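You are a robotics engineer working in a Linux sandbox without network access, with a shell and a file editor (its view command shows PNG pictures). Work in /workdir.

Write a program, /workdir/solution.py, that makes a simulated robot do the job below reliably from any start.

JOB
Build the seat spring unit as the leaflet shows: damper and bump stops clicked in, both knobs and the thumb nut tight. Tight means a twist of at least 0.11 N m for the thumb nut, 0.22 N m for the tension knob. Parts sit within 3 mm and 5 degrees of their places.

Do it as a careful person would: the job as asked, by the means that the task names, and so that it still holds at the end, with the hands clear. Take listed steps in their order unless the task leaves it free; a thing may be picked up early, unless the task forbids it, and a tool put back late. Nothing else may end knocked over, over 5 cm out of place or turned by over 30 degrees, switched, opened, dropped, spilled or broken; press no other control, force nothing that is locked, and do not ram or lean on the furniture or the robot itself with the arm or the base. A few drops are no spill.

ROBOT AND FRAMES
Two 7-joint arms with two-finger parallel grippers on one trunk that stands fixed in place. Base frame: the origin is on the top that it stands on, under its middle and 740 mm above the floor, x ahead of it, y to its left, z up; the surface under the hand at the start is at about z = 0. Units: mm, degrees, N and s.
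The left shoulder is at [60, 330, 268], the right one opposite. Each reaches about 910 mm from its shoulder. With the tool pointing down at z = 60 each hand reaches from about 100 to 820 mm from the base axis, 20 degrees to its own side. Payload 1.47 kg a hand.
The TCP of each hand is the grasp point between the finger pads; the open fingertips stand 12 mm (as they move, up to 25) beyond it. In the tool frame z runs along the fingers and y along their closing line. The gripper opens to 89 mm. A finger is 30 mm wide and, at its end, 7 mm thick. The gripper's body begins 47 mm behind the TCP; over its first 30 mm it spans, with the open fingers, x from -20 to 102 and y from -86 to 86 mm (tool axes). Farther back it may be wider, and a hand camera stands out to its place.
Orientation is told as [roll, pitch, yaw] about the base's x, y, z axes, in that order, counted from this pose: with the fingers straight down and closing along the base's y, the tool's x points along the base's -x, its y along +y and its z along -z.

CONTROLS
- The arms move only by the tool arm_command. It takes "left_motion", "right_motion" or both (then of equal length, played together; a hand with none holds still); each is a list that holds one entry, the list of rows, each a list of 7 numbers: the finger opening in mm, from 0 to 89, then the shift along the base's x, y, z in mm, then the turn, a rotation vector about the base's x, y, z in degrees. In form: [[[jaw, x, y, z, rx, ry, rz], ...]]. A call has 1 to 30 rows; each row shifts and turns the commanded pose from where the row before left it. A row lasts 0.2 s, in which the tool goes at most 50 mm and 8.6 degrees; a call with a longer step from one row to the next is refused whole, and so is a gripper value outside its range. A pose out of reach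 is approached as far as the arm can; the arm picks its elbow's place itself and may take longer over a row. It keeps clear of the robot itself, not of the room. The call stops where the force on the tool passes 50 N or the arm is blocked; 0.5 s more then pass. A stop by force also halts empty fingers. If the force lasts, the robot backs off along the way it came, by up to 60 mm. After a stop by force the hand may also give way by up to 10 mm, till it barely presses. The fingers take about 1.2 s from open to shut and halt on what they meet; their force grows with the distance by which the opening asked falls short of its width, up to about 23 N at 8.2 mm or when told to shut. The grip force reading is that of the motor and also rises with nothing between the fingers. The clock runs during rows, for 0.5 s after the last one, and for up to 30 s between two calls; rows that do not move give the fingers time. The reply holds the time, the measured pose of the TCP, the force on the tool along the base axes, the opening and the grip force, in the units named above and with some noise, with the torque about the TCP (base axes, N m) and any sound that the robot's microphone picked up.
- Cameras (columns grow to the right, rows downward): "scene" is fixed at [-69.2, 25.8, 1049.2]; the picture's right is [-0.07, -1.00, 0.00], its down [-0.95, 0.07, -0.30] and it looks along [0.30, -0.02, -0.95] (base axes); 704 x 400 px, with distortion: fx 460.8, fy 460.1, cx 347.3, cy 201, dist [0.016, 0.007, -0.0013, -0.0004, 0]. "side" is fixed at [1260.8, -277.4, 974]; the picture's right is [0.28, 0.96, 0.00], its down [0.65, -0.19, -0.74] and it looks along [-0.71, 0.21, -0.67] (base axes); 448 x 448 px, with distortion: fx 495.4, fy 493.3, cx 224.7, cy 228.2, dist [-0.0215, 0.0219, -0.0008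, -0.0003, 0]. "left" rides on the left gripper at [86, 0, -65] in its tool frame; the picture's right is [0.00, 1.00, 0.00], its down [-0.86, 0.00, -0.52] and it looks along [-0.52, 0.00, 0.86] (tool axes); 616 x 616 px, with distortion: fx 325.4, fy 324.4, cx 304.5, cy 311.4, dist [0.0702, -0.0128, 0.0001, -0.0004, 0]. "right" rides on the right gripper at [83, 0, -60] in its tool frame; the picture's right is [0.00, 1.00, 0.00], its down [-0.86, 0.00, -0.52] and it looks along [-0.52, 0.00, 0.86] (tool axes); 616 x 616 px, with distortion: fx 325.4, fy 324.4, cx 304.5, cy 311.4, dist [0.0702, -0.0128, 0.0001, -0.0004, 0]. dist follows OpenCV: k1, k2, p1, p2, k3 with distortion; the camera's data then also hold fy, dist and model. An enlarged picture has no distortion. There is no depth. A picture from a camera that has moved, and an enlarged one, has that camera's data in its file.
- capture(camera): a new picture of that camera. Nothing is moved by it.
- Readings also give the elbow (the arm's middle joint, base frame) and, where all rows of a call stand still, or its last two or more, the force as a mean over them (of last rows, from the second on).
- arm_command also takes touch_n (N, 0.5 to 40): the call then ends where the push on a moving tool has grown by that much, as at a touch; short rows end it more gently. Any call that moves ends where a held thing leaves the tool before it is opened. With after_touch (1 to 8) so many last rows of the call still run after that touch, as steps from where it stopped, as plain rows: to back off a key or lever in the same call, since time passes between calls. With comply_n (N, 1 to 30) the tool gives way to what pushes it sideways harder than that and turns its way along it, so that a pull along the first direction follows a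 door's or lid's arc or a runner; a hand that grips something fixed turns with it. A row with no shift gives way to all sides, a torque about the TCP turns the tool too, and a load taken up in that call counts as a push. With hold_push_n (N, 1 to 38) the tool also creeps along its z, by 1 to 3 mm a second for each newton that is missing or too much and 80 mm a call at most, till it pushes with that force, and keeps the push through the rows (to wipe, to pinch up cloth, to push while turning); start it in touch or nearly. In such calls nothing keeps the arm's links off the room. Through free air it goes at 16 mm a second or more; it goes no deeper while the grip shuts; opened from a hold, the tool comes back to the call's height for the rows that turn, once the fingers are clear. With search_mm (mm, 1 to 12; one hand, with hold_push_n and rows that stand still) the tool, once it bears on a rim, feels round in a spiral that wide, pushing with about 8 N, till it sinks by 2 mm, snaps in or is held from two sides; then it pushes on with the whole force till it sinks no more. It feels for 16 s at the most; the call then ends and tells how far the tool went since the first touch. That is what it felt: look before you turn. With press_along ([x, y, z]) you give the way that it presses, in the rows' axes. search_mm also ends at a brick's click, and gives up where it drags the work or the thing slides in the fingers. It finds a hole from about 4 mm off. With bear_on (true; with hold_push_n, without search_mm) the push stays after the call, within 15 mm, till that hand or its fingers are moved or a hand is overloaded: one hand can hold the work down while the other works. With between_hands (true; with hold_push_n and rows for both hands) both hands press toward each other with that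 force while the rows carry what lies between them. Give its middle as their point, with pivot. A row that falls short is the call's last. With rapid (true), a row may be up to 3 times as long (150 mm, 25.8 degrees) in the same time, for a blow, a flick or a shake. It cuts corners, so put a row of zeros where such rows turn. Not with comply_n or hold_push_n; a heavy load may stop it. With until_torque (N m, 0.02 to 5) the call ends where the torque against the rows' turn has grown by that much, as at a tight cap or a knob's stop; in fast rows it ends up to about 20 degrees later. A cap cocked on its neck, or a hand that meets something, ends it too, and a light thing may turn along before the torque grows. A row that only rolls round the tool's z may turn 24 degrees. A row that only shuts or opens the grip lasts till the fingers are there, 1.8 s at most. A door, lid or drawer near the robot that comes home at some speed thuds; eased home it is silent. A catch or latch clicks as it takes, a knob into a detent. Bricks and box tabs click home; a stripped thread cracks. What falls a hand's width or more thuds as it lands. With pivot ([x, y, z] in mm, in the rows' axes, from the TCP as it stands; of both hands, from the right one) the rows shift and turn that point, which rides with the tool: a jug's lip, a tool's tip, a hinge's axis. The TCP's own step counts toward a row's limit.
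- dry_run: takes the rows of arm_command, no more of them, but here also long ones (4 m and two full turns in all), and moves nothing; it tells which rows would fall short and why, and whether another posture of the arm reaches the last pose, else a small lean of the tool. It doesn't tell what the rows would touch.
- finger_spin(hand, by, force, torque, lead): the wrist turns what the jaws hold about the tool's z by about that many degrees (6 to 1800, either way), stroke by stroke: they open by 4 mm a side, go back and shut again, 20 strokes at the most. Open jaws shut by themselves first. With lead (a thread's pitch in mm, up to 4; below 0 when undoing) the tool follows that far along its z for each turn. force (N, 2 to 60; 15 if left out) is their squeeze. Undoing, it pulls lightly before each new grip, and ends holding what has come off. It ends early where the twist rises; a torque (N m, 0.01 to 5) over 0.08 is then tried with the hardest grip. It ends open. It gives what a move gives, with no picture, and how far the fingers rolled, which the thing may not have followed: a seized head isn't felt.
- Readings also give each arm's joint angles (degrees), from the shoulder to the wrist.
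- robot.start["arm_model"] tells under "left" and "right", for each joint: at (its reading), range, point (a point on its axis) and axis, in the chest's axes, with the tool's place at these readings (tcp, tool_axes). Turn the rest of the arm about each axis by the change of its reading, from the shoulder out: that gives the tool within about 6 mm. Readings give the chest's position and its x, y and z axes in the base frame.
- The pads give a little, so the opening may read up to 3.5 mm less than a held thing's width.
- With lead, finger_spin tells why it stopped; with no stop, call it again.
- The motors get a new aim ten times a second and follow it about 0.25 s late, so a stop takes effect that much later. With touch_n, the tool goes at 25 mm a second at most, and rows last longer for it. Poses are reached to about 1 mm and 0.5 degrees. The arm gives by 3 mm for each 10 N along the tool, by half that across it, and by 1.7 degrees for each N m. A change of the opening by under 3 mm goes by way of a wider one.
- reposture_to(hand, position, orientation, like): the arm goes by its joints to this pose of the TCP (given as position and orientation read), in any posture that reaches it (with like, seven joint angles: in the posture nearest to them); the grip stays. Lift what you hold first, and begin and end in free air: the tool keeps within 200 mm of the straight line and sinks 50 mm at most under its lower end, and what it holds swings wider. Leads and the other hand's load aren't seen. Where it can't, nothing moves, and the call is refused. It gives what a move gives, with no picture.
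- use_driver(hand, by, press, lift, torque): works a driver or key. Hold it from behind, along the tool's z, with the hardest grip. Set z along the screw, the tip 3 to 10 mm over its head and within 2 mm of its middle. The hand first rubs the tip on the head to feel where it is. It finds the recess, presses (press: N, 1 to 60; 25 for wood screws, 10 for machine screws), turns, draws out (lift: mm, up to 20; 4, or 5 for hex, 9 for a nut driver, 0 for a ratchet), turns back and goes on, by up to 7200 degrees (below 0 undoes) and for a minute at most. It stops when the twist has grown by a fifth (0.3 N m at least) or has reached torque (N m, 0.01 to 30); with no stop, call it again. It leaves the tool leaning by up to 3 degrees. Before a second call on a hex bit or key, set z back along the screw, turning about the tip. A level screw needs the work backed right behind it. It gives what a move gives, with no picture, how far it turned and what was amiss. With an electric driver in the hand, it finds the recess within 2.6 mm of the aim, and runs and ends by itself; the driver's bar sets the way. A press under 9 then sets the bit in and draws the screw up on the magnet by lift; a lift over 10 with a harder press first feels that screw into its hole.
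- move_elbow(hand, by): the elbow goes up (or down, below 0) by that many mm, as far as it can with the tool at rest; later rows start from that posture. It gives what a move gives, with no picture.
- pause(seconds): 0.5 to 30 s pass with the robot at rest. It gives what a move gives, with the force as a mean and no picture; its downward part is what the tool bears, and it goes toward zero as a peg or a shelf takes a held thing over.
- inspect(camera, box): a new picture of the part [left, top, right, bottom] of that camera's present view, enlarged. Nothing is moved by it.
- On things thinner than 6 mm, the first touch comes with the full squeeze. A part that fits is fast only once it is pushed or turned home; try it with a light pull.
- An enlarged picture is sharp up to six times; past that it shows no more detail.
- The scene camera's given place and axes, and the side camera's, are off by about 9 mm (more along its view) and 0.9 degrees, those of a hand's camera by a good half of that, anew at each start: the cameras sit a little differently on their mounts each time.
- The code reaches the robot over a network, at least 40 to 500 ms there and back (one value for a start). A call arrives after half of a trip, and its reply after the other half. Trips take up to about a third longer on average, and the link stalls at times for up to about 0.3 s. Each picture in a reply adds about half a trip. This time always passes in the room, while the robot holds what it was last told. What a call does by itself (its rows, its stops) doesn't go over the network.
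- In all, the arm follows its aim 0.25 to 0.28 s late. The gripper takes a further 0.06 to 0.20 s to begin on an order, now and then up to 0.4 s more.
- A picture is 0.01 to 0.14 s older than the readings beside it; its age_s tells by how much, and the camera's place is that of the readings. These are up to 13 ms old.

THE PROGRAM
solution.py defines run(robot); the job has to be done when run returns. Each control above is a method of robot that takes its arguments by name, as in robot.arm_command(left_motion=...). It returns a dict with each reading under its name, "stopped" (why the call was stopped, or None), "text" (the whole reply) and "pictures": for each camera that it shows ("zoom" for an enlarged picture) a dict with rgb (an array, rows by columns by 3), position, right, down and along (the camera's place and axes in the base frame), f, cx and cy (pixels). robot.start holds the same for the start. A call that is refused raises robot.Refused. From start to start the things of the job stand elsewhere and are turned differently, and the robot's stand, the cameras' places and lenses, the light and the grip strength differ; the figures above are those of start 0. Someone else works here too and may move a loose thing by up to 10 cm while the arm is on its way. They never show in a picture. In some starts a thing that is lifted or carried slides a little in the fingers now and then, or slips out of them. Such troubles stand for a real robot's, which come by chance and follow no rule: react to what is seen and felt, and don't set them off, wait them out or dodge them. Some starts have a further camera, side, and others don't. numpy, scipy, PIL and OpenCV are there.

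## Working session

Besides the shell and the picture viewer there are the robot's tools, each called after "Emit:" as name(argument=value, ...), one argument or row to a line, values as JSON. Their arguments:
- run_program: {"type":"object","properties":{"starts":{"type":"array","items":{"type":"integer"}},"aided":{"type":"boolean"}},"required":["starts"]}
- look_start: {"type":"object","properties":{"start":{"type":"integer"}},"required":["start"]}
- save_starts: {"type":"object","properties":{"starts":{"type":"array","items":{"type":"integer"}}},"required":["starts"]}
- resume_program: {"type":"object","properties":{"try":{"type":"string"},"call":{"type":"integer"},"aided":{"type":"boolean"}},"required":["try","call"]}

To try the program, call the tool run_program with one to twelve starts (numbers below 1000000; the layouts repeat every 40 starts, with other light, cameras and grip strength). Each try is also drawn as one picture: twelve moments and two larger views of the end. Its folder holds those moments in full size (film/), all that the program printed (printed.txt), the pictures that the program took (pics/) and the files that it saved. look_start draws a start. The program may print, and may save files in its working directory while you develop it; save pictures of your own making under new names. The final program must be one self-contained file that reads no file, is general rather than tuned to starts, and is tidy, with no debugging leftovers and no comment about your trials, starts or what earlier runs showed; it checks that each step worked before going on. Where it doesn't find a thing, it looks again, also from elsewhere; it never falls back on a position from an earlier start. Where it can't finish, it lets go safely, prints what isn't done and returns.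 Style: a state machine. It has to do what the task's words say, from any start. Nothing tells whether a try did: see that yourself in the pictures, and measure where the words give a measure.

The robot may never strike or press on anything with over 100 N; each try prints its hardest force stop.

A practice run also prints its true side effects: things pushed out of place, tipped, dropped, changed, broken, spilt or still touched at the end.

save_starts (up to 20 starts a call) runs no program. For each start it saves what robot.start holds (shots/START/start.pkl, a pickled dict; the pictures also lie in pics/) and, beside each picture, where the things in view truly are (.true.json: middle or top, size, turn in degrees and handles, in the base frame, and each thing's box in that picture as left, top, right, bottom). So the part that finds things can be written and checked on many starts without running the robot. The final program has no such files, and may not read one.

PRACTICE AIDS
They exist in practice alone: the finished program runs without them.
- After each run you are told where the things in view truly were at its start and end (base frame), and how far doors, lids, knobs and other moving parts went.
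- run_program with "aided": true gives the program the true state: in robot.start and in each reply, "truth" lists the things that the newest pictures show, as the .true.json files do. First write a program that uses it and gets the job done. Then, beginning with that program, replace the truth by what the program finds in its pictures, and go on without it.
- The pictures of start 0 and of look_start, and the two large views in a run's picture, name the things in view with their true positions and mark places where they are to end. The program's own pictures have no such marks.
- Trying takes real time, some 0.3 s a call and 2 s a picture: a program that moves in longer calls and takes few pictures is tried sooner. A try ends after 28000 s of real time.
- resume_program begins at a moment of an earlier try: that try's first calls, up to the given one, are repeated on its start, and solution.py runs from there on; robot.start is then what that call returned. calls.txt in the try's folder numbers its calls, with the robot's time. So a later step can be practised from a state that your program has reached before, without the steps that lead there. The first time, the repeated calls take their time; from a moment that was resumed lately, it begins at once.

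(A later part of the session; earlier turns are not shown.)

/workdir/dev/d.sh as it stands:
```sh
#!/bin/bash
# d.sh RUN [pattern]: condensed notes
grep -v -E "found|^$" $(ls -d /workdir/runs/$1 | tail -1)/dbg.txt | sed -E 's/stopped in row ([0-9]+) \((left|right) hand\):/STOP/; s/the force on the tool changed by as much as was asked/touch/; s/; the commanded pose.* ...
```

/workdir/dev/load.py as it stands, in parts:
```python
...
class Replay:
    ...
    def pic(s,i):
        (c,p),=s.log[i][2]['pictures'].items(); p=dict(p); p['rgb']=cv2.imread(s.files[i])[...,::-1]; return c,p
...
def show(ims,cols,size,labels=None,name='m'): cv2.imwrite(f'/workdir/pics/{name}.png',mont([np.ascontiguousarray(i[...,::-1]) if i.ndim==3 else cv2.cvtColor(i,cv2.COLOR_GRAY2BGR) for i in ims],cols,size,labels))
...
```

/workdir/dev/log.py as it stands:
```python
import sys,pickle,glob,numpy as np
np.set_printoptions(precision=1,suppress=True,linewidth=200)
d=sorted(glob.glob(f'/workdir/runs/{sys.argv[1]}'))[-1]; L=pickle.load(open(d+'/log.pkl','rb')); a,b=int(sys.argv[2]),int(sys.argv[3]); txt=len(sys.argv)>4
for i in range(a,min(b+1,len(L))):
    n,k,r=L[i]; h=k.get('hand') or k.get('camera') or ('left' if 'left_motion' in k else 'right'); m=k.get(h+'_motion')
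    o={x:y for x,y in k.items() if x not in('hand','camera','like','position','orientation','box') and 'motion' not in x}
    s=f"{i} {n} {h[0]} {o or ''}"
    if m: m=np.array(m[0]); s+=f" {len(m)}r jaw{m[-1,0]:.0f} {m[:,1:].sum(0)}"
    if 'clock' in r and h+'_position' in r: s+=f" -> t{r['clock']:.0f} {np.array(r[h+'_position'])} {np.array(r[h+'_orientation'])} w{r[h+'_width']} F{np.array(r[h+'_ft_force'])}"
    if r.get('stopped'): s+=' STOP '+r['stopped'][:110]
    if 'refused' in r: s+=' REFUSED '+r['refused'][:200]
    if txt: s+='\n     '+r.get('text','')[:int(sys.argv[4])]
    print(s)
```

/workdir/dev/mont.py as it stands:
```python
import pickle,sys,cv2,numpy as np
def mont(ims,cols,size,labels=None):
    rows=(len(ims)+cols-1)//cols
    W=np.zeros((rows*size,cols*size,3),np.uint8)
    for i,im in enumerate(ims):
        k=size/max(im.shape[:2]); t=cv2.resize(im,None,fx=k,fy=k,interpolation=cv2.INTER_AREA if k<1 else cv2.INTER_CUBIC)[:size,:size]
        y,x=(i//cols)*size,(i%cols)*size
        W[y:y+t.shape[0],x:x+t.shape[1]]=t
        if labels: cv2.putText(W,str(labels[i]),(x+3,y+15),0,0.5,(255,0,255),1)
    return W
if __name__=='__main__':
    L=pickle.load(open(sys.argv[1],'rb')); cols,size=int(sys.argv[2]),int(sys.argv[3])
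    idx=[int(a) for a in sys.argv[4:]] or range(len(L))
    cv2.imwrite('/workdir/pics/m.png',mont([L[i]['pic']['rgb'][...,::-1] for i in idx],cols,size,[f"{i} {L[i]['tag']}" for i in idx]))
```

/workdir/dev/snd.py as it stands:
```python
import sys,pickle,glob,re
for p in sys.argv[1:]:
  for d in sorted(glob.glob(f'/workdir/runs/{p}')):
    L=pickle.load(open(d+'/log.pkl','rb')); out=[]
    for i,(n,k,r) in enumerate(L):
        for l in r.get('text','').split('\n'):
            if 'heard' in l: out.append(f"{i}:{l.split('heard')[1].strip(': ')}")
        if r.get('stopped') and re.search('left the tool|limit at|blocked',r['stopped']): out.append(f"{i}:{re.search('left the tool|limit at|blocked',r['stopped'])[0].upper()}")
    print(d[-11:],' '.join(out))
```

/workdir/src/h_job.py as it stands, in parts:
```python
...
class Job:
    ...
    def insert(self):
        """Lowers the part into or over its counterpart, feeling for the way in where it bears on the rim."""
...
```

```bash
cd /workdir; dev/d.sh 013_start8 | sed -n 141,260p; python dev/log.py 013_start8 127 140 200
```

```text
[291 666s] plan bracket right 0 4.7 lean 10 drop 0
[294 675s] seen [165. -112. -0.] [0.4 0.4 -0.] 0 0.83
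[298 684s] gripped 47.9 [-0.1 -0.6 -1.2]
[303 693s] held [0. 0. 0.1] [0.3 -0.1 -0.] 0.92 47.9
[304 693s] base support 0.55
[304 693s] base [0.2 0.4 0.] 0.01
[305 695s] over [-0.2 0.6 38.9] [0.1 -0.1 0.2]
[306 697s] down [-0.4 -0.2 33.1] [-0.6 -0.6 -3.9] True 
[307 699s] down [-0.1 -0.3 33.1] [0.8 -1.4 -4.3] True 
[308 706s] searched [-4.3 -0.2 -0.3] [-0.9 -0.6 -3.9] STOP it sank and bears again, or is held from two sides
[309 707s] down [-3.9 0.3 -0.3] [0.1 0.5 -3.1] False 
[312 711s] check [-3.7 0.3 -0.2] 0.84
[312 711s] plan guide bush right 100 1.6 lean 0 drop 0
[317 720s] seen [416. -149.4 -0.] [0.1 -0.2 -0.] 0 0.93
[322 730s] gripped 29.1 [0.2 0.5 0.7]
[326 735s] held [-0.1 -0. 0.1] [0.2 -0.4 0.] 0.97 29.1
[327 735s] base support 0.65
[327 735s] base [-4.1 -0.3 0.] -1.59
[327 735s] adapt 100 0.4
[329 738s] held [0. -0. -0.] [-0. 0. -0.] 0.96 29.1
[330 738s] base support 0.83
[330 738s] base [-0. 0.4 0.] -0.18
[331 740s] over [-0.6 -0.5 54.] [0. 0.2 0.2]
[332 743s] down [0.4 0.8 13.6] [-1.1 0.5 0.5] True 
[333 745s] down [0.5 0.6 13.6] [0. -0.7 0.2] True 
[334 758s] searched [-0.5 -0.3 -0.3] [-0.2 0. 0.5] STOP it sank and bears again, or is held from two sides
[335 760s] down [-0.5 -0.3 -0.4] [0.4 -1. 2.3] False 
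[338 763s] check [-0.4 -0.3 0.3] 0.92
[338 763s] plan guide bush left -100 1.8 lean 0 drop 0
[344 780s] seen [239.9 -141. 0.] [0.2 -1. 0.] 0 0.89
[349 790s] gripped 30.0 [-0.1 0.1 1.]
[354 797s] held [-0. -0.8 -0.7] [-0.3 -0. -0.] 0.9 30.0
[355 797s] base support 0.71
[355 797s] base [-0. -0.7 -0.] -0.01
[356 800s] over [-0.7 -0. 52.9] [0. -0.2 -0.2]
[357 802s] down [-0.3 1.1 15.] [0.3 0.4 0.5] True 
[358 804s] down [-0.3 1. 14.8] [-0.2 -0.1 -0.1] True 
[359 813s] searched [0. 0.8 14.6] [0.1 -0.1 0.3] STOP it sank and bears again, or is held from two sides
[360 815s] down [0.3 0.7 14.3] [0.3 1.4 0.2] True 
[363 818s] check [0.1 0.6 -0.4] 0.6
[363 818s] plan tension knob left 100 2.1 lean 4 drop 0
[366 825s] seen [251.1 -237.5 -0.] [0.3 -0.9 -0.] 0 0.67
[370 834s] gripped 38.9 [-0.7 0.4 0.2]
[374 840s] held [-0.7 -0.7 0.] [-0.5 1.3 0.1] 0.85 38.9
[375 840s] base support 0.94
[375 840s] base [0.5 0.6 0.] -0.21
[376 843s] over [0.1 -0.7 23.9] [-0.2 0.1 0.1]
[377 845s] down [0.2 0.8 8.9] [-2.3 1.8 0.7] False 
[380 849s] check [0.1 2.3 -2.6] 0.82
[380 849s] plan tension knob left 100 1.6 lean 0 drop 0
[384 856s] plan tension knob right -100 4.5 lean 16 drop 0
[390 869s] seen [236.7 -370. -0.] [0.8 -0.5 -0.] 0 0.62
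[393 876s] gripped 38.9 [-0.7 -0.9 0.5]
[398 885s] held [2.2 0.1 6.6] [-0.1 7. 0.] 0.84 38.9
[399 885s] base support 0.82
[399 885s] base [0.4 0.8 -0.] -0.3
[401 890s] over [0.5 0.1 25.3] [0.1 0.1 0.2]
[402 892s] down [-0.1 1.3 15.3] [-1.5 3. -0.4] True 
[403 894s] down [0. 1.3 12.4] [-4.7 2.1 6.4] False 
[404 896s] down [0. 1.4 12.3] [-3.3 2.6 5.3] False 
[405 913s] searched [0.4 1.6 12.4] [0.1 -0.6 8.4] None 
[406 914s] down [0.5 1.8 7.1] [-0.7 -0.4 7.1] False 
[409 917s] check [-0.2 2.3 -2.7] 0.78
[409 917s] plan tension knob right -100 1.6 lean 0 drop 0
[417 931s] plan rubber buffer right 0 1.9 lean 0 drop 0
[422 939s] seen [671.5 -219.5 -0.] [-0.9 -0.1 -0.] 0 0.97
[426 948s] gripped 28.0 [-0.2 -0.4 0.5]
[431 955s] held [-0. -0.1 -0.2] [1.1 -0.2 0.] 0.98 26.7
[432 955s] base support 1.0
[432 955s] base [0.4 2. 0.] -0.24
[433 959s] over [-0.7 0.3 33.5] [0.2 -0.2 -0.2]
[434 961s] down [-0.4 0.2 27.2] [0.3 -0.6 0.9] True 
[435 962s] down [0. 0.4 27.4] [-0.4 -1.1 1.8] True 
[436 967s] searched [-0.4 -2. -0.2] [-0.1 0.8 0.6] STOP it sank and bears again, or is held from two sides
[437 968s] down [-0.3 -1.9 -0.2] [-0.8 0.1 0.4] False 
[440 972s] check [-0.4 -2.2 0.3] 0.94
[440 972s] plan thumb nut right 0 1.5 lean 4 drop 0
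[444 979s] seen [306.9 -159.5 -0.] [1.2 0.4 -0.] 0 0.94
[447 986s] gripped 27.3 [-0.5 0.2 -0.1]
[452 994s] held [-0.4 -0. 0.5] [0.2 -2.1 -0.] 0.92 26.8
[453 994s] base support 0.99
[453 994s] base [-0.3 -0.7 -0.] -0.22
[454 996s] over [0.7 -0.5 21.9] [0.1 -0.1 -0.2]
[455 999s] down [-0.1 1.4 7.2] [1.9 2.8 -0.1] False 
[458 1002s] check [0.3 0.2 -0.2] 0.95
[458 1002s] plan thumb nut right 0 1.5 lean 0 drop 0
127 reposture_to l  -> t328 [376.1 -14.9 299.4] [  -0.3   70.2 -105.4] w23.9 F[-0.2  0.  -0.3]
     clock: 328.2
left_position: [376.1, -14.9, 299.4]
left_orientation: [-0.3, 70.2, -105.4]
left_ft_force: [-0.2, 0.0, -0.3]
left_torque: [-0.05, -0.01, 0.01]
left_width: 23.9
left_finger_force: 27.8
lef
128 reposture_to l  -> t330 [376.1 -15.1 176.1] [   0.   70. -105.] w23.9 F[0.1 0.9 0. ]
     clock: 329.5
left_position: [376.1, -15.1, 176.1]
left_orientation: [0.0, 70.0, -105.0]
left_ft_force: [0.1, 0.9, 0.0]
left_torque: [0.0, -0.01, 0.03]
left_width: 23.9
left_finger_force: 28.3
left_joi
129 inspect l 
     2.23 times; it has an f, cx and cy of its own
130 capture l 
     taken
131 arm_command l  5r jaw0 [   0.4    0.  -121.7    0.3   -0.8   -0. ] -> t333 [377.5 -18.7  57.9] [   3.6   70.3 -101.6] w23.9 F[ 5.3 -9.6  6.5]
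     clock: 332.6
left_position: [377.5, -18.7, 57.9]
left_orientation: [3.6, 70.3, -101.6]
left_ft_force: [5.3, -9.6, 6.5]
left_torque: [0.08, 0.06, 0.14]
left_width: 23.9
left_finger_force: 27.9
left_joi
132 arm_command l {'touch_n': 9} 8r jaw0 [  0.    0.  -19.4   0.    0.    0. ] -> t334 [377.3 -18.6  55.2] [   4.1   70.3 -101.2] w23.9 F[-0.3 -0.2 -0.3] STOP stopped in row 3 (left hand): the force on the tool changed by as much as was asked; the commanded pose now li
     clock: 334.0
left_position: [377.3, -18.6, 55.2]
left_orientation: [4.1, 70.3, -101.2]
left_ft_force: [-0.3, -0.2, -0.3]
left_torque: [-0.02, 0.02, -0.02]
left_width: 23.9
left_finger_force: 27.6
left
133 arm_command l {'touch_n': 9} 7r jaw0 [  0.    0.  -16.7   0.    0.    0. ] -> t336 [377.3 -18.9  48.8] [   3.9   70.5 -101.2] w23.9 F[-1.  -0.1  0.6] STOP stopped in row 5 (left hand): the force on the tool changed by as much as was asked; the commanded pose now li
     clock: 336.0
left_position: [377.3, -18.9, 48.8]
left_orientation: [3.9, 70.5, -101.2]
left_ft_force: [-1.0, -0.1, 0.6]
left_torque: [0.04, 0.0, 0.0]
left_width: 23.9
left_finger_force: 28.5
left_join
134 arm_command l {'touch_n': 9} 5r jaw0 [  0.    0.  -10.4   0.    0.    0. ] -> t338 [377.8 -19.1  48.9] [   3.7   70.3 -101.2] w23.9 F[-0.9  0.3  0.8] STOP stopped in row 3 (left hand): the force on the tool changed by as much as was asked; the commanded pose now li
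     clock: 337.5
left_position: [377.8, -19.1, 48.9]
left_orientation: [3.7, 70.3, -101.2]
left_ft_force: [-0.9, 0.3, 0.8]
left_torque: [0.03, -0.01, 0.01]
left_width: 23.9
left_finger_force: 27.8
left_jo
135 arm_command l {'hold_push_n': 10, 'search_mm': 4, 'press_along': [0, 0, -1]} 2r jaw0 [0. 0. 0. 0. 0. 0.] -> t349 [386.4 -25.7  48.6] [  4.8  70.6 -96.5] w23.9 F[1.4 3.8 6.5]
     clock: 349.4
left_position: [386.4, -25.7, 48.6]
left_orientation: [4.8, 70.6, -96.5]
left_ft_force: [1.4, 3.8, 6.5]
left_mean force: [-0.52, -0.07, 7.61]
left_torque: [0.26, -0.06, 0.01]
left_width: 
136 arm_command l {'touch_n': 9} 5r jaw0 [  0.    0.  -10.2   0.    0.    0. ] -> t351 [385.4 -27.9  48.7] [  4.8  70.3 -96.3] w23.9 F[1.  0.2 1.3] STOP stopped in row 3 (left hand): the force on the tool changed by as much as was asked; the commanded pose now li
     clock: 351.0
left_position: [385.4, -27.9, 48.7]
left_orientation: [4.8, 70.3, -96.3]
left_ft_force: [1.0, 0.2, 1.3]
left_torque: [0.01, -0.03, 0.0]
left_width: 23.9
left_finger_force: 28.4
left_joint
137 arm_command l  5r jaw0 [  0.   0. 127.   0.   0.   0.] -> t353 [385.8 -29.2 174.7] [  3.7  70.  -97.4] w23.9 F[-0.2 -0.4  0.3]
     clock: 352.9
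left_position: [385.8, -29.2, 174.7]
left_orientation: [3.7, 70.0, -97.4]
left_ft_force: [-0.2, -0.4, 0.3]
left_torque: [-0.02, 0.03, -0.02]
left_width: 23.9
left_finger_force: 28.0
left_
138 reposture_to l  -> t354 [376.2 -15.3 175.9] [  -0.3   69.9 -105.2] w23.9 F[ 0.4 -0.9 -0.1]
     clock: 354.3
left_position: [376.2, -15.3, 175.9]
left_orientation: [-0.3, 69.9, -105.2]
left_ft_force: [0.4, -0.9, -0.1]
left_torque: [0.0, 0.02, 0.01]
left_width: 23.9
left_finger_force: 28.0
left_j
139 inspect l 
     2.22 times; it has an f, cx and cy of its own
140 capture l 
     taken
```

```bash
cd /workdir; cat dev/pics.py; python dev/pics.py 013_start8 3 500 118 119 129 130 140 152; ls runs/013_start8/film
```

```text
import sys; sys.path.insert(0,'/workdir/dev')
from load import *
R=Replay(sys.argv[1]); cols,size=int(sys.argv[2]),int(sys.argv[3]); idx=[int(a) for a in sys.argv[4:]]
idx=[min(R.files,key=lambda j:abs(j-i)) for i in idx]
show([R.pic(i)[1]['rgb'] for i in idx],cols,size,idx)
00_0s.png
01_25s.png
02_66s.png
03_130s.png
04_199s.png
05_251s.png
06_319s.png
07_399s.png
08_505s.png
09_697s.png
10_860s.png
11_1019s.png
```

View /workdir/pics/m.png

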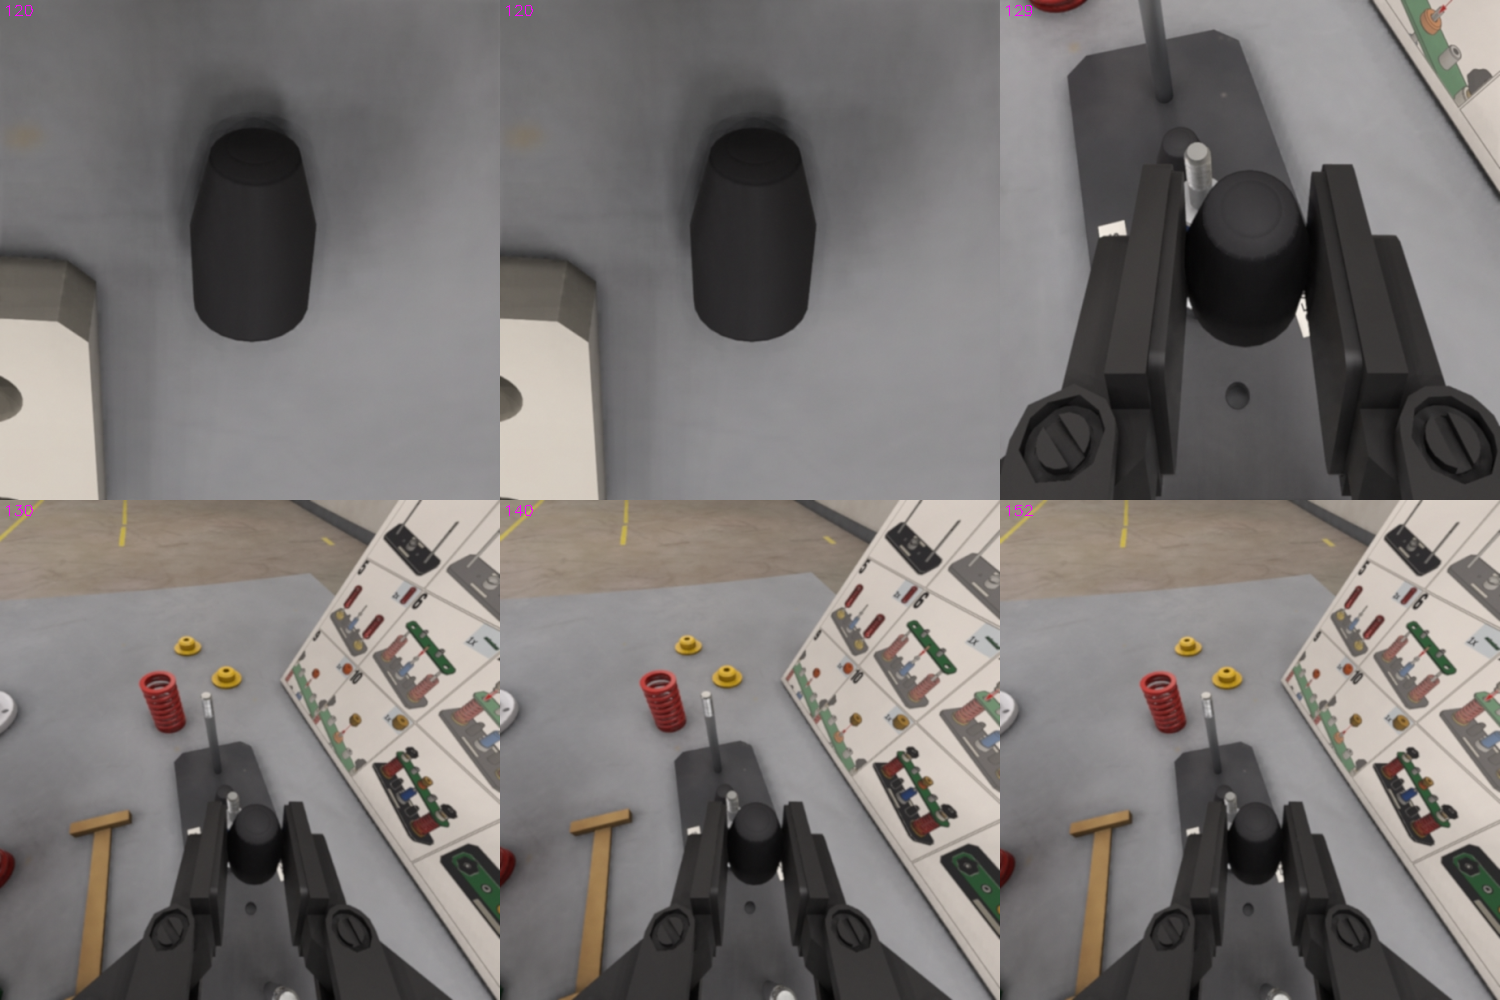

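```bash
cd /workdir; dev/d.sh 013_start24 | awk 'NR>4' | grep -v -E "base support|^\[[0-9]+ [0-9]+s\] base " | sed -n 1,150p
```

```text
[55 135s] missing [] 17
[55 135s] plan damper right 0 1.9 lean 0 drop 0
[59 173s] seen [445.7 -306.1 -0.] [-0.3 -1.7 -0.] 0 0.84
[64 182s] gripped 26.1 [-0.3 0.5 0.6]
[68 187s] held [-0.2 -0.8 -0.3] [0.6 -0.1 0.] 0.96 26.1
[71 190s] over [0.3 0.5 19.6] [-0.2 -0.1 -0.1]
[72 192s] down [0.2 0.7 10.4] [0.2 0.1 -1.6] True 
[73 194s] down [0.3 1.5 1.3] [-1.1 -2.1 2.7] False 
[74 195s] down [0.3 1.5 1.2] [-1.3 -2.8 2.9] False 
[75 197s] pushed [0.1 0.5 0.1] [-3.7 -8.8 13.1] False snap
[78 201s] check [-0.1 0.1 -0.5] 0.96
[78 201s] plan bump stop right 48 0.8 lean 0 drop 0
[82 211s] seen [252.9 -61.9 -0.] [-0.7 -0.4 -0.] 0 0.84
[87 220s] gripped 23.4 [0. 1.1 -0.6]
[92 229s] held [-0.2 -0.4 -0.5] [-0.1 -0.4 -0.] 0.83 23.4
[95 233s] over [0.2 0.1 15.] [0.2 -0. 0.1]
[96 235s] down [0. -0.2 0.] [-3.9 0.6 3.4] False snap
[99 238s] check [0.1 0.3 -0.1] 0.72
[99 238s] plan bump stop right -48 0.8 lean 0 drop 0
[103 245s] seen [557.6 -266.5 -0.] [-0.3 -1. -0.] 0 0.87
[108 254s] gripped 23.7 [0.1 -0.7 0.7]
[112 258s] held [-0.1 -0.5 -0.2] [0.5 -0.3 0.] 0.85 23.7
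[116 263s] over [0.8 -0.6 15.2] [-0.1 -0. 0.1]
[117 265s] down [1. 0.4 -0.3] [0.4 0. 2.3] False snap
[120 269s] check [1.2 0.3 -0.8] 0.74
[120 269s] plan spring cup right 100 3.8 lean 0 drop 42
[125 294s] seen [376.3 274.7 -0.] [-1.5 -0.5 -0.] 0 0.97
[129 302s] gripped 29.2 [-0.6 -0.1 0.1]
[135 313s] held [-0.3 -0.3 -0.5] [-0.3 -0.4 -0.] 0.96 29.2
[137 315s] over [0.4 -0. 121.8] [0. 0.1 -0.]
[138 319s] down [0.4 -0.2 42.5] [0.2 0.7 -0.3] False 
[141 322s] check [0. 0.5 0.] 0.99
[141 322s] plan spring cup right -100 3.8 lean 0 drop 42
[146 336s] seen [169.6 121.7 -0.] [-0.9 -0.7 -0.] 0 0.96
[150 344s] gripped 28.3 [0.2 -0.4 1.1]
[151 345s] TROUBLE pick the part slipped out of the fingers
[158 356s] again spring cup [167.6 114.4 9.5] 0 0.92
[158 356s] missing [] 1
[163 365s] look_over spring cup [167.3 114.9 9.5] 0 83 0.96
[163 365s] plan spring cup right -100 3.8 lean 0 drop 42
[167 379s] seen [168.1 114.9 -0.] [0.8 0.1 -0.] 0 0.97
[171 387s] gripped 29.1 [-0.3 0.3 0.8]
[176 394s] held [-0.1 -0.3 -0.2] [-0.3 -0.3 -0.] 0.97 29.1
[179 397s] over [0.4 -0.2 121.2] [0.3 -0.1 -0.1]
[180 401s] down [0.9 0.1 40.] [-3.5 -1.3 1.2] False 
[183 404s] check [0.3 -0.1 -0.1] 0.98
[183 404s] plan spring left 100 1.1 lean 0 drop 0
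[189 420s] seen [443.3 394.9 0.] [-0.6 -0. 0.] 0 0.96
[192 427s] gripped 42.2 [-0.3 0.4 0.8]
[197 433s] held [0.4 -0. 0.4] [0.1 -0. 0.] 0.95 42.2
[200 436s] over [0.2 0.2 116.] [0. -0.1 0.1]
[201 442s] down [0.7 -1.5 -0.1] [-0.6 0. -0.9] True 
[204 445s] check [0.6 -2.2 1.4] 0.96
[204 445s] plan spring left -100 0.8 lean 0 drop 0
[206 448s] seen [448.7 492.9 0.] [-0.6 -0.6 0.] 0 0.95
[211 457s] gripped 43.9 [0.4 0.4 -0.3]
[217 464s] held [0.3 -0. -0.1] [0.1 0.2 -0.] 0.95 43.9
[219 466s] over [-0.5 0. 116.3] [-0.2 -0.2 -0.2]
[220 472s] down [1.6 -0.9 0.2] [0.1 0. 2.6] False 
[223 476s] check [1.6 -1.9 2.1] 0.96
[223 476s] plan bracket left 0 8.1 lean 16 drop 0
[226 483s] seen [229.4 305.2 0.] [0.2 0.2 -0.] 0 0.9
[230 491s] gripped 18.1 [1.4 0.7 0.8]
[235 498s] held [0.6 -0. 2.2] [1.6 0.9 -0.9] 0.8 18.1
[237 501s] over [0. -0.4 38.8] [0.1 -0.1 -0.1]
[238 504s] down [0.1 0.2 -0.3] [-1.3 -0.1 -0.9] False 
[241 508s] check [0.7 0.9 -0.3] 0.9
[241 508s] plan guide bush left 100 1.5 lean 0 drop 0
[246 518s] seen [273.5 -190.4 -0.] [0.4 0.6 -0.] 0 0.95
[249 524s] gripped 29.4 [-0.4 -1. 0.]
[254 530s] held [-0.1 0.1 0.5] [-0.1 -0.4 -0.] 0.94 28.8
[256 532s] over [-0.1 -0.3 52.8] [-0.1 0.1 -0.2]
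[257 535s] down [-0.8 0.2 -0.2] [-0.6 -0.5 1.9] False 
[260 538s] check [-0.7 -0.1 0.2] 0.92
[260 538s] plan guide bush right -100 2.6 lean 0 drop 0
[266 552s] seen [133.3 -64.7 0.] [0.8 -0.6 -0.] 0 0.93
[271 561s] gripped 29.6 [-0.5 -0.1 0.6]
[275 565s] held [-0.2 -0.2 -0.3] [-0.4 -0.6 -0.] 0.97 29.6
[277 567s] over [0. -0.1 53.] [-0. -0.1 0.1]
[278 569s] down [0.2 0.6 45.8] [0.5 -0.3 0.] True 
[279 571s] down [-0.8 -0.6 0.1] [-1.5 -0.9 2.7] False 
[282 574s] check [-0.8 -1. 0.2] 0.91
[282 574s] plan tension knob left 100 3.2 lean 8 drop 0
[289 592s] seen [256.7 -297.1 -0.] [-0.3 -0.5 -0.] 0 0.62
[293 600s] gripped 38.5 [0. -0.4 -0.4]
[298 608s] held [0.5 0.1 0.4] [-0.1 1.8 -0.1] 0.82 38.5
[300 610s] over [-0.5 -0. 25.] [-0.1 -0. -0.1]
[301 612s] down [0.2 0.2 8.4] [-1.3 1.8 -0.8] False 
[304 614s] check [0.2 2.1 -3.2] 0.89
[304 614s] plan tension knob left 100 1.6 lean 0 drop 0
[309 621s] plan tension knob left -100 3.1 lean 16 drop 0
[313 628s] seen [158.2 -161.5 -0.] [-0.3 0.1 -0.] 0 0.61
[317 636s] gripped 38.9 [-0.3 -0.4 0.2]
[320 642s] TROUBLE carry the part slipped out of the fingers
[326 650s] again tension knob [367.1 -74.6 11.5] 0 0.69
[326 650s] missing [] 1
[330 658s] look_over tension knob [376. -69.4 11.5] 180 -177 0.53
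[334 667s] again tension knob [380.5 109.9 11.5] 0 0.76
[334 667s] missing [] 2
[338 685s] look_over failed 0.32
[340 690s] again tension knob [379.8 174.1 11.5] 0 0.64
[340 690s] missing [] 1
[347 704s] look_over tension knob [375.6 154.6 15.5] 45 91 0.61
[351 718s] again tension knob [374.5 -30.5 11.5] 0 0.7
[351 718s] missing [] 2
[355 733s] look_over failed 0.0
[357 735s] again tension knob [380. -17.3 11.5] 0 0.7
[357 735s] missing [] 1
[361 744s] look_over tension knob [386.4 -36.3 11.5] 180 -118 0.79
```

```bash
cd /workdir; dev/d.sh 013_start13 | awk 'NR>4' | sed -n 1,50p; echo; dev/d.sh 013_start0 | awk 'NR>4' | grep -v -E "base support|^\[[0-9]+ [0-9]+s\] base "
```

```text
[61 149s] missing [] 18
[61 149s] plan damper left 0 2.0 lean 0 drop 0
[66 185s] seen [439.5 -233.6 -0.] [0.5 0.7 -0.] 0 0.85
[69 192s] gripped 25.8 [0. 0. 0.8]
[74 198s] held [0.4 -0.1 -0.3] [-0.1 0.5 0.] 0.95 25.8
[75 198s] base support 0.85
[75 198s] base [0. -0. -0.] -0.02
[78 203s] over [0.3 -0.6 21.] [-0. -0.1 -0.1]
[79 206s] down [0.6 -0.1 1.2] [-1.6 0.8 2.4] False 
[80 207s] down [0.6 -0. 1.2] [-1.7 1.2 3.] False 
[81 208s] pushed [0.2 0.5 0.1] [-8.4 6.4 15.8] False snap
[84 212s] check [0.3 0.4 0.3] 0.95
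[84 212s] plan bump stop left 48 1.5 lean 0 drop 0
[87 232s] seen [298.5 -17.3 -0.] [0.7 -0.6 -0.] 0 0.79
[91 240s] gripped 23.6 [-0.4 -0.5 0.2]
[95 246s] held [-0.4 -0.5 -0.5] [1. -0. 0.] 0.84 23.6
[96 246s] base support 0.94
[96 246s] base [0.6 0.5 -0.] 0.07
[99 251s] over [0.1 -0.1 15.3] [-0.1 -0. -0.1]
[100 252s] down [1.6 -0.1 8.9] [-0.3 0.2 0.8] True 
[101 254s] down [1.1 0.2 8.9] [0.3 -0.6 -0.2] True 
[102 260s] searched [-0.8 0.3 0.1] [0.1 -0.1 0.2] STOP it sank and bears again, or is held from two sides
[103 261s] down [-0.8 0.3 0.1] [-1.3 0.1 3.2] False snap
[106 264s] check [0.1 -0. -0.] 0.71
[106 264s] plan bump stop right -48 7.0 lean 30 drop 0
[112 289s] seen [206.4 -326.5 -0.] [-0.9 1.8 -0.] 0 0.84
[115 296s] gripped 24.0 [0.9 0.4 -0.2]
[120 303s] held [0.1 0.7 -0.3] [-2.4 0.2 1.4] 0.85 24.0
[121 303s] base support 0.83
[121 303s] base [-0.2 0.4 0.] 0.05
[123 307s] over [0.2 -0.2 14.2] [0.1 0.2 0.]
[124 309s] down [0.4 -0.5 1.4] [-0.3 -2.5 5.2] False 
[125 310s] down [0.4 -0.5 1.4] [1.3 -1.8 4.9] False 
[126 312s] pushed [0.5 -0.3 1.3] [-3.4 -7.1 18.8] False 
[127 314s] pushed [0.3 -0.3 1.5] [-1. -0.8 2.5] True 
[128 316s] TROUBLE click the bump stop has not clicked in
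[131 319s] held [-0.4 -0.1 0.2] [0.3 -1. -0.2] 0.86 23.7
[132 319s] base support 0.85
[132 319s] base [-0.5 -0.7 -0.] 0.08
[133 321s] over [-0.2 0.4 13.6] [0.1 0. -0.2]
[134 323s] down [0.5 0.7 1.4] [1.4 -1.8 4.2] False 
[135 324s] down [0.5 0.7 1.3] [0.3 -2. 5.9] False 
[136 326s] pushed [0.6 0.9 1.1] [-4.4 -5.7 17.3] False 
[137 328s] pushed [0.5 0.9 1.2] [-0.1 -1.1 2.] True 
[138 330s] TROUBLE click the bump stop has not clicked in
[141 333s] held [-0.3 -0.1 0.1] [0.2 -1. -0.1] 0.86 23.7
[142 333s] base support 0.83
[142 333s] base [-0.3 -0.1 -0.] 0.05
[145 338s] over [-0.7 0.4 14.2] [0.3 0.1 -0.1]
[146 339s] down [-1.7 0.6 8.4] [-0.5 0.2 0.8] True 

[56 129s] missing [] 18
[56 129s] plan damper right 0 2.2 lean 0 drop 0
[61 172s] seen [395.9 -355. -0.] [-0.1 -0.1 -0.] 0 0.82
[65 180s] gripped 25.1 [0.3 0.1 0.8]
[69 184s] held [0.4 -0.2 -0.4] [0.3 0.5 -0.] 0.89 25.1
[71 186s] over [-0.4 -0. 20.6] [-0. -0.1 0.]
[72 189s] down [0.9 0.1 1.8] [-1.3 -1.3 2.7] False 
[73 190s] down [0.9 0.2 1.8] [-0.8 0.5 3.3] False 
[74 191s] pushed [0. 0.4 0.5] [-4.2 -6.6 14.7] False snap
[77 195s] check [-0. -0.1 1.] 0.96
[82 203s] look_over bump stop [524.1 -290.6 11.1] 90 -65 0.65
[82 203s] plan bump stop right 48 1.0 lean 0 drop 0
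[85 215s] seen [329.9 -133.8 -0.] [0.1 0.5 -0.] 0 0.87
[88 221s] gripped 23.9 [0. 0.8 0.3]
[92 226s] held [-0.2 0. -0.7] [0.2 -0.2 0.] 0.85 23.9
[96 231s] over [0.2 -0.6 14.9] [0.2 0.1 0.3]
[97 233s] down [-0.4 0.6 0.5] [-2.5 0.9 2.9] False snap
[100 236s] check [-0.3 0. 0.5] 0.64
[100 236s] plan bump stop right -48 7.5 lean 24 drop 0
[105 248s] seen [515.2 -269.8 11.1] [1.2 -0.4 0.] 90 0.85
[108 254s] gripped 23.2 [-1.1 0.3 0.8]
[113 260s] held [0.1 -0.1 0.6] [0.1 0.2 -0.] 0.85 23.2
[117 266s] over [0.2 0.3 15.2] [-0.1 -0.1 0.]
[118 268s] down [0.5 0.3 1.] [0.5 -0.9 1.6] False 
[119 269s] down [0.5 0.3 1.] [1.8 -0.9 2.5] False 
[120 271s] pushed [1.4 -0.1 0.2] [-0.6 -4.8 15.5] False snap
[123 274s] check [0.5 0.1 -0.5] 0.79
[123 274s] plan spring cup left -100 4.1 lean 0 drop 42
[128 294s] seen [489.1 363.5 0.] [-0.9 0.4 -0.] 0 0.97
[131 300s] gripped 30.0 [0.4 0.1 1.3]
[136 306s] held [-0.1 0.1 -0.1] [-0.4 -0.3 -0.] 0.98 30.0
[138 308s] over [-0.1 -0.5 121.] [0.1 0. 0.1]
[139 312s] down [-0.9 -0.7 40.6] [-0.3 -0.1 -0.2] False 
[142 315s] check [-0.8 -0.9 0.3] 0.97
[142 315s] plan spring cup left 100 6.1 lean 38 drop 0
[146 321s] seen [201.2 239. -0.] [0.9 -0.2 -0.] 0 0.96
[151 330s] gripped 29.5 [0.2 0. -0.2]
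[156 335s] held [-0.4 -0.2 -0.1] [0. -0.2 -0.] 0.99 29.5
[158 337s] over [-0.1 -0.4 121.2] [0.1 0. 0.2]
[159 342s] down [-0.3 -0. 0.] [1.1 0.4 1.9] False 
[162 346s] check [-0.8 -0.2 -0.2] 0.98
[162 346s] plan spring left -100 0.8 lean 0 drop 0
[167 355s] seen [428.3 200.8 0.] [-0.4 -0.5 0.] 0 0.92
[170 361s] gripped 43.5 [-1. 0. -0.7]
[175 368s] held [0.2 -0.3 -0.3] [0.3 0.2 -0.] 0.93 43.5
[177 369s] over [0. 0.1 116.] [-0.1 0. 0.]
[178 375s] down [-0.5 -0.1 0.1] [0.9 0.7 0.2] False 
[181 378s] check [-0.5 -0.9 2.1] 0.95
[181 378s] plan spring left 100 0.8 lean 0 drop 0
[183 381s] seen [432.3 12.5 0.] [-0.6 0.2 0.] 0 0.93
[186 387s] gripped 43.7 [-0.6 0.2 0.]
[191 393s] held [-0.1 -0.1 -0.4] [0.1 -0.1 0.] 0.95 43.7
[193 395s] over [0.2 0.1 115.7] [0.2 -0. 0.]
[194 400s] down [0.2 0.7 0.3] [0. 0.5 1.3] False 
[197 404s] check [1. 0.1 1.7] 0.95
[202 412s] look_over bracket [134.5 -19.2 22.] 24 172 0.91
[202 412s] plan bracket left 0 9.0 lean 30 drop 0
[205 422s] seen [139.7 -20.1 11.6] [0.4 -0.2 0.6] 24 0.87
[208 428s] gripped 17.8 [-0.4 0.6 -0.2]
[213 433s] held [4.1 -1.1 5.5] [2.4 8.6 -1.1] 0.54 19.0
[213 433s] adapt 0 0.4
[215 435s] held [-1.6 -1.5 1.4] [-1.3 0.3 -0.9] 0.47 19.0
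[217 438s] TROUBLE line_up the part slipped out of the fingers
[221 441s] check [0.4 -0.4 -0.1] 0.31
[221 441s] plan guide bush left 100 1.7 lean 0 drop 0
[226 451s] seen [267.6 -121.2 0.] [0.1 0.4 0.] 0 0.9
[230 458s] gripped 0.1 [-0.2 0.2 0.3]
[230 458s] TROUBLE pick the fingers did not close on the guide bush as they should
[236 468s] again guide bush [217.7 -146.4 14.] 0 0.93
[236 468s] missing [] 1
[241 474s] look_over guide bush [217.9 -145.9 14.] 0 74 0.95
[241 474s] plan guide bush left 100 1.5 lean 0 drop 0
[247 495s] seen [218.3 -146.4 0.] [0.4 -0.5 0.] 0 0.92
[250 501s] gripped 29.0 [0.1 -0.3 0.]
[254 506s] held [-0.2 -0. 0.2] [-0.1 -0.4 -0.] 0.92 29.0
[256 507s] over [0.2 0.2 53.] [-0.2 -0. 0.]
[257 510s] down [0.2 -0.1 -1.5] [1. 0.5 -0.1] False 
[260 513s] check [1. 0.4 -6.1] 0.0
[265 519s] again guide bush [-17.8 346.4 14.] 0 0.69
[265 519s] missing [] 2
[271 528s] look_over guide bush [-20.8 316.7 14.] 0 -69 0.42
[271 528s] plan guide bush left 100 3.7 lean 16 drop 0
[278 554s] seen [239.2 -263.1 0.] [0.9 0.5 0.] 0 0.96
[283 563s] gripped 30.2 [-0.5 -0.5 -0.8]
[288 569s] held [-0.1 -0.1 -0.4] [0.1 -0.2 -0.] 0.92 30.2
[290 570s] over [-0.5 0.6 53.2] [-0.2 -0.1 0.]
[291 574s] down [-0.3 -0.1 -1.2] [1.2 0.3 -0.2] False 
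[294 576s] check [0.4 2.6 -10.7] 0.0
[299 582s] missing ['guide bush'] 2
[307 593s] missing ['guide bush'] 5
[322 619s] missing ['guide bush'] 10
[341 662s] again guide bush [-133.5 201.1 13.9] 68 0.3
[341 662s] missing [] 16
[346 672s] look_over failed 0.0
[346 672s] ews, item, count, self.things, blanks, least) if count else []
 ~~~~~~~~~~^^^^^^^^^^^^^^^^^^^^^^^^^^^^^^^^^^^^^^^^^^^^^^^^^^^^^
 File "solution.py", line 1233, in find_parts
 for _, *x in spots(views, kind.shape, kind.colour, screens, yaws, 2 if kind is BRACKET else 7):
 ~~~~~^^^^^^^^^^^^^^^^^^^^^^^^^^^^^^^^^^^^^^^^^^^^^^^^^^^^^^^^^^^^^^^^^^^^^^^^^^^^
 File "solution.py", line 1098, in spots
 return [spot for spot in peaks(scores, yaws, count, shape.high[1] + 10) if spot[0] > 0.1]
 ~~~~~^^^^^^^^^^^^^^^^^^^^^^^^^^^^^^^^^^^^^^^^^
 File "solution.py", line 967, in peaks
 best[np.linalg.norm(GRID - GRID[cell], axis=2) < apart] = -np.inf
 ~~~~^^^^^^^^^^^^^^^^^^^^^^^^^^^^^^^^^^^^^^^^^^^^^^^^^^^
IndexError: boolean index did not match indexed array along axis 0; size of axis is 4 but size of corresponding boolean axis is 634
```

```bash
cd /workdir; python dev/log.py 013_start8 99 102 0; python dev/log.py 013_start24 150 151 0;  python dev/log.py 013_start24 317 320 0; python dev/log.py 013_start0 208 218 0; python dev/log.py 013_start13 123 129 0; python dev/snd.py '013*'
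```

```text
99 arm_command r  2r jaw0 [0. 0. 0. 0. 0. 0.] -> t256 [ 521.4 -423.    36.2] [-0.2  0.1 45. ] w23.4 F[ 0.1 -0.8  0.2]
     
100 arm_command r  4r jaw0 [ 0.   0.  80.8  0.   0.   0. ] -> t257 [ 521.7 -421.4  114.6] [-0.2  0.1 45. ] w23.4 F[ 0.8 -0.5  0.1]
     
101 reposture_to r  -> t258 [ 521.9 -421.6  169.8] [-0.2  0.1 45. ] w23.4 F[-0.2 -0.1 -0.2]
     
102 reposture_to r  -> t261 [378.5   3.9 174.5] [  0.2   0.4 120.7] w0.0 F[ 0.  -0.7  0.3] STOP stopped (right hand): the held thing left the tool; the commanded pose is now the measured one
     
150 arm_command r  2r jaw0 [0. 0. 0. 0. 0. 0.] -> t344 [169.7 121.2  33.3] [-0.1  0.1  0. ] w28.3 F[ 0.2 -0.4  1.1]
     
151 arm_command r  4r jaw0 [ 0.   0.  81.6  0.   0.   0. ] -> t345 [170.1 120.9 114.5] [-0.1  0.1  0. ] w0.1 F[-1.3 -0.3  0.4]
     
317 arm_command l  2r jaw0 [0. 0. 0. 0. 0. 0.] -> t636 [ 162.1 -159.2   35.9] [   0.2  -16.  -148.6] w38.9 F[-0.3 -0.4  0.2]
     
318 arm_command l  4r jaw0 [ 0.   0.  80.4  0.   0.   0. ] -> t637 [ 162.1 -160.5  115.7] [   0.2  -16.  -148.5] w38.9 F[0.1 0.4 0.6]
     
319 reposture_to l  -> t639 [ 162.4 -160.2  230. ] [   0.3  -16.  -148.6] w38.9 F[ 0.1 -1.  -0.7]
     
320 reposture_to l  -> t642 [349.1 -75.8 226.9] [  0.1 -16.2 107. ] w0.0 F[0.7 1.1 0.7] STOP stopped (left hand): the held thing left the tool; the commanded pose is now the measured one
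     
208 arm_command l  2r jaw0 [0. 0. 0. 0. 0. 0.] -> t428 [138.2  28.6  46.3] [  0.8  -6.1 173.2] w17.8 F[-0.4  0.6 -0.2]
     
209 arm_command l  4r jaw0 [ 0.   0.  80.4  0.   0.   0. ] -> t429 [138.2  28.9 126.1] [  0.4  -5.9 173.3] w18.6 F[ 0.2 -0.3 -5.4]
     
210 reposture_to l  -> t430 [138.4  30.4 229.7] [  0.5  -6.  173.3] w18.6 F[ 0.  -0.3 -5.1]
     
211 reposture_to l  -> t432 [309.8 100.6 229.4] [  -0.1  -29.9 -179.8] w18.6 F[ 0.  -1.2 -4.8]
     
212 reposture_to l  -> t433 [309.4 100.2 173.6] [  -0.1  -29.9 -179.7] w19.0 F[ 0.1 -0.7 -5.9]
     
213 capture l 
     
214 reposture_to l  -> t435 [314.6 101.5 177.1] [  3.5 -38.5 178.7] w19.0 F[-0.4  0.2 -4. ]
     
215 capture l 
     
216 capture l 
     
217 arm_command l  2r jaw0 [  4.1  -2.5 -10.5   0.5   0.3  -1.6] -> t438 [314.5 101.2 177.3] [  3.3 -38.4 178.7] w0.0 F[-0.8 -0.1  0.3] STOP stopped in row 1 (left hand): the held thing left the tool; the commanded pose is now the measured one
     
218 arm_command l  2r jaw30 [0. 0. 0. 0. 0. 0.] -> t439 [314.4 101.2 177.2] [  3.3 -38.4 178.7] w30.3 F[ 0.3 -0.5 -0.1]
     
123 arm_command r  3r jaw0 [ 0. -1.  0.  0.  0.  0.] -> t307 [394.5  26.9  54.6] [ -3.  -30.   10.2] w24.0 F[-0.4  0.7 -0.4]
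     
124 arm_command r {'touch_n': 9} 7r jaw0 [  0.    0.  -15.4   0.    0.    0. ] -> t309 [394.7  26.6  41.8] [ -2.9 -30.1  10.1] w24.0 F[-0.3 -2.5  5.2]
     
125 arm_command r {'touch_n': 9} 2r jaw0 [ 0.  0. -0.  0.  0.  0.] -> t310 [394.7  26.6  41.8] [ -2.9 -30.1  10.1] w24.0 F[ 1.3 -1.8  4.9]
     
126 arm_command r {'touch_n': 18} 5r jaw0 [ 0.   0.  -6.2  0.   0.   0. ] -> t312 [394.6  26.5  41.6] [ -2.6 -30.4  10. ] w24.0 F[-3.4 -7.1 18.8]
     
127 arm_command r {'touch_n': 28} 8r jaw0 [  0.    0.  -12.5   0.    0.    0. ] -> t314 [394.5  26.3  41.8] [ -2.3 -30.3  10. ] w24.0 F[-1.  -0.8  2.5] STOP stopped in row 7 (right hand): the force on the tool passed its limit at 51 N (the readings are from after the
     
128 arm_command r {'touch_n': 4} 6r jaw0 [0. 0. 5. 0. 0. 0.] -> t316 [394.3  26.6  46.6] [ -2.3 -30.3   9.9] w24.0 F[ 0.6 -0.4 -0.6]
     
129 arm_command r  5r jaw0 [  0.    0.  129.8   0.    0.    0. ] -> t318 [395.9  26.6 175.9] [ -2.3 -30.3  10. ] w23.7 F[ 1.2  1.  -1.3]
     
/013_start0 74:snap 97:snap 120:snap 217:LEFT THE TOOL
013_start13 81:snap 102:snap 127:LIMIT AT
013_start24 75:snap 96:snap 117:snap 320:LEFT THE TOOL
/013_start8 72:snap 91:snap 102:thud 102:LEFT THE TOOL 153:LIMIT AT 158:LIMIT AT 163:LIMIT AT 192:LIMIT AT 201:snap
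```

```bash
cd /workdir; python - <<'E'
import sys; sys.path.insert(0,'dev')
from load import *
ims=[];lab=[]
for run,idx in (('013_start13',(120,121)),('013_start0',(205,213,215,216,221)),('013_start24',(313,))):
    R=Replay(run)
    for i in idx:
        j=min(R.files,key=lambda j:abs(j-i)); ims.append(R.pic(j)[1]['rgb']); lab.append(f'{run[4:]} {j}')
show(ims,4,450,lab)
E
```

```text
(no output)
```

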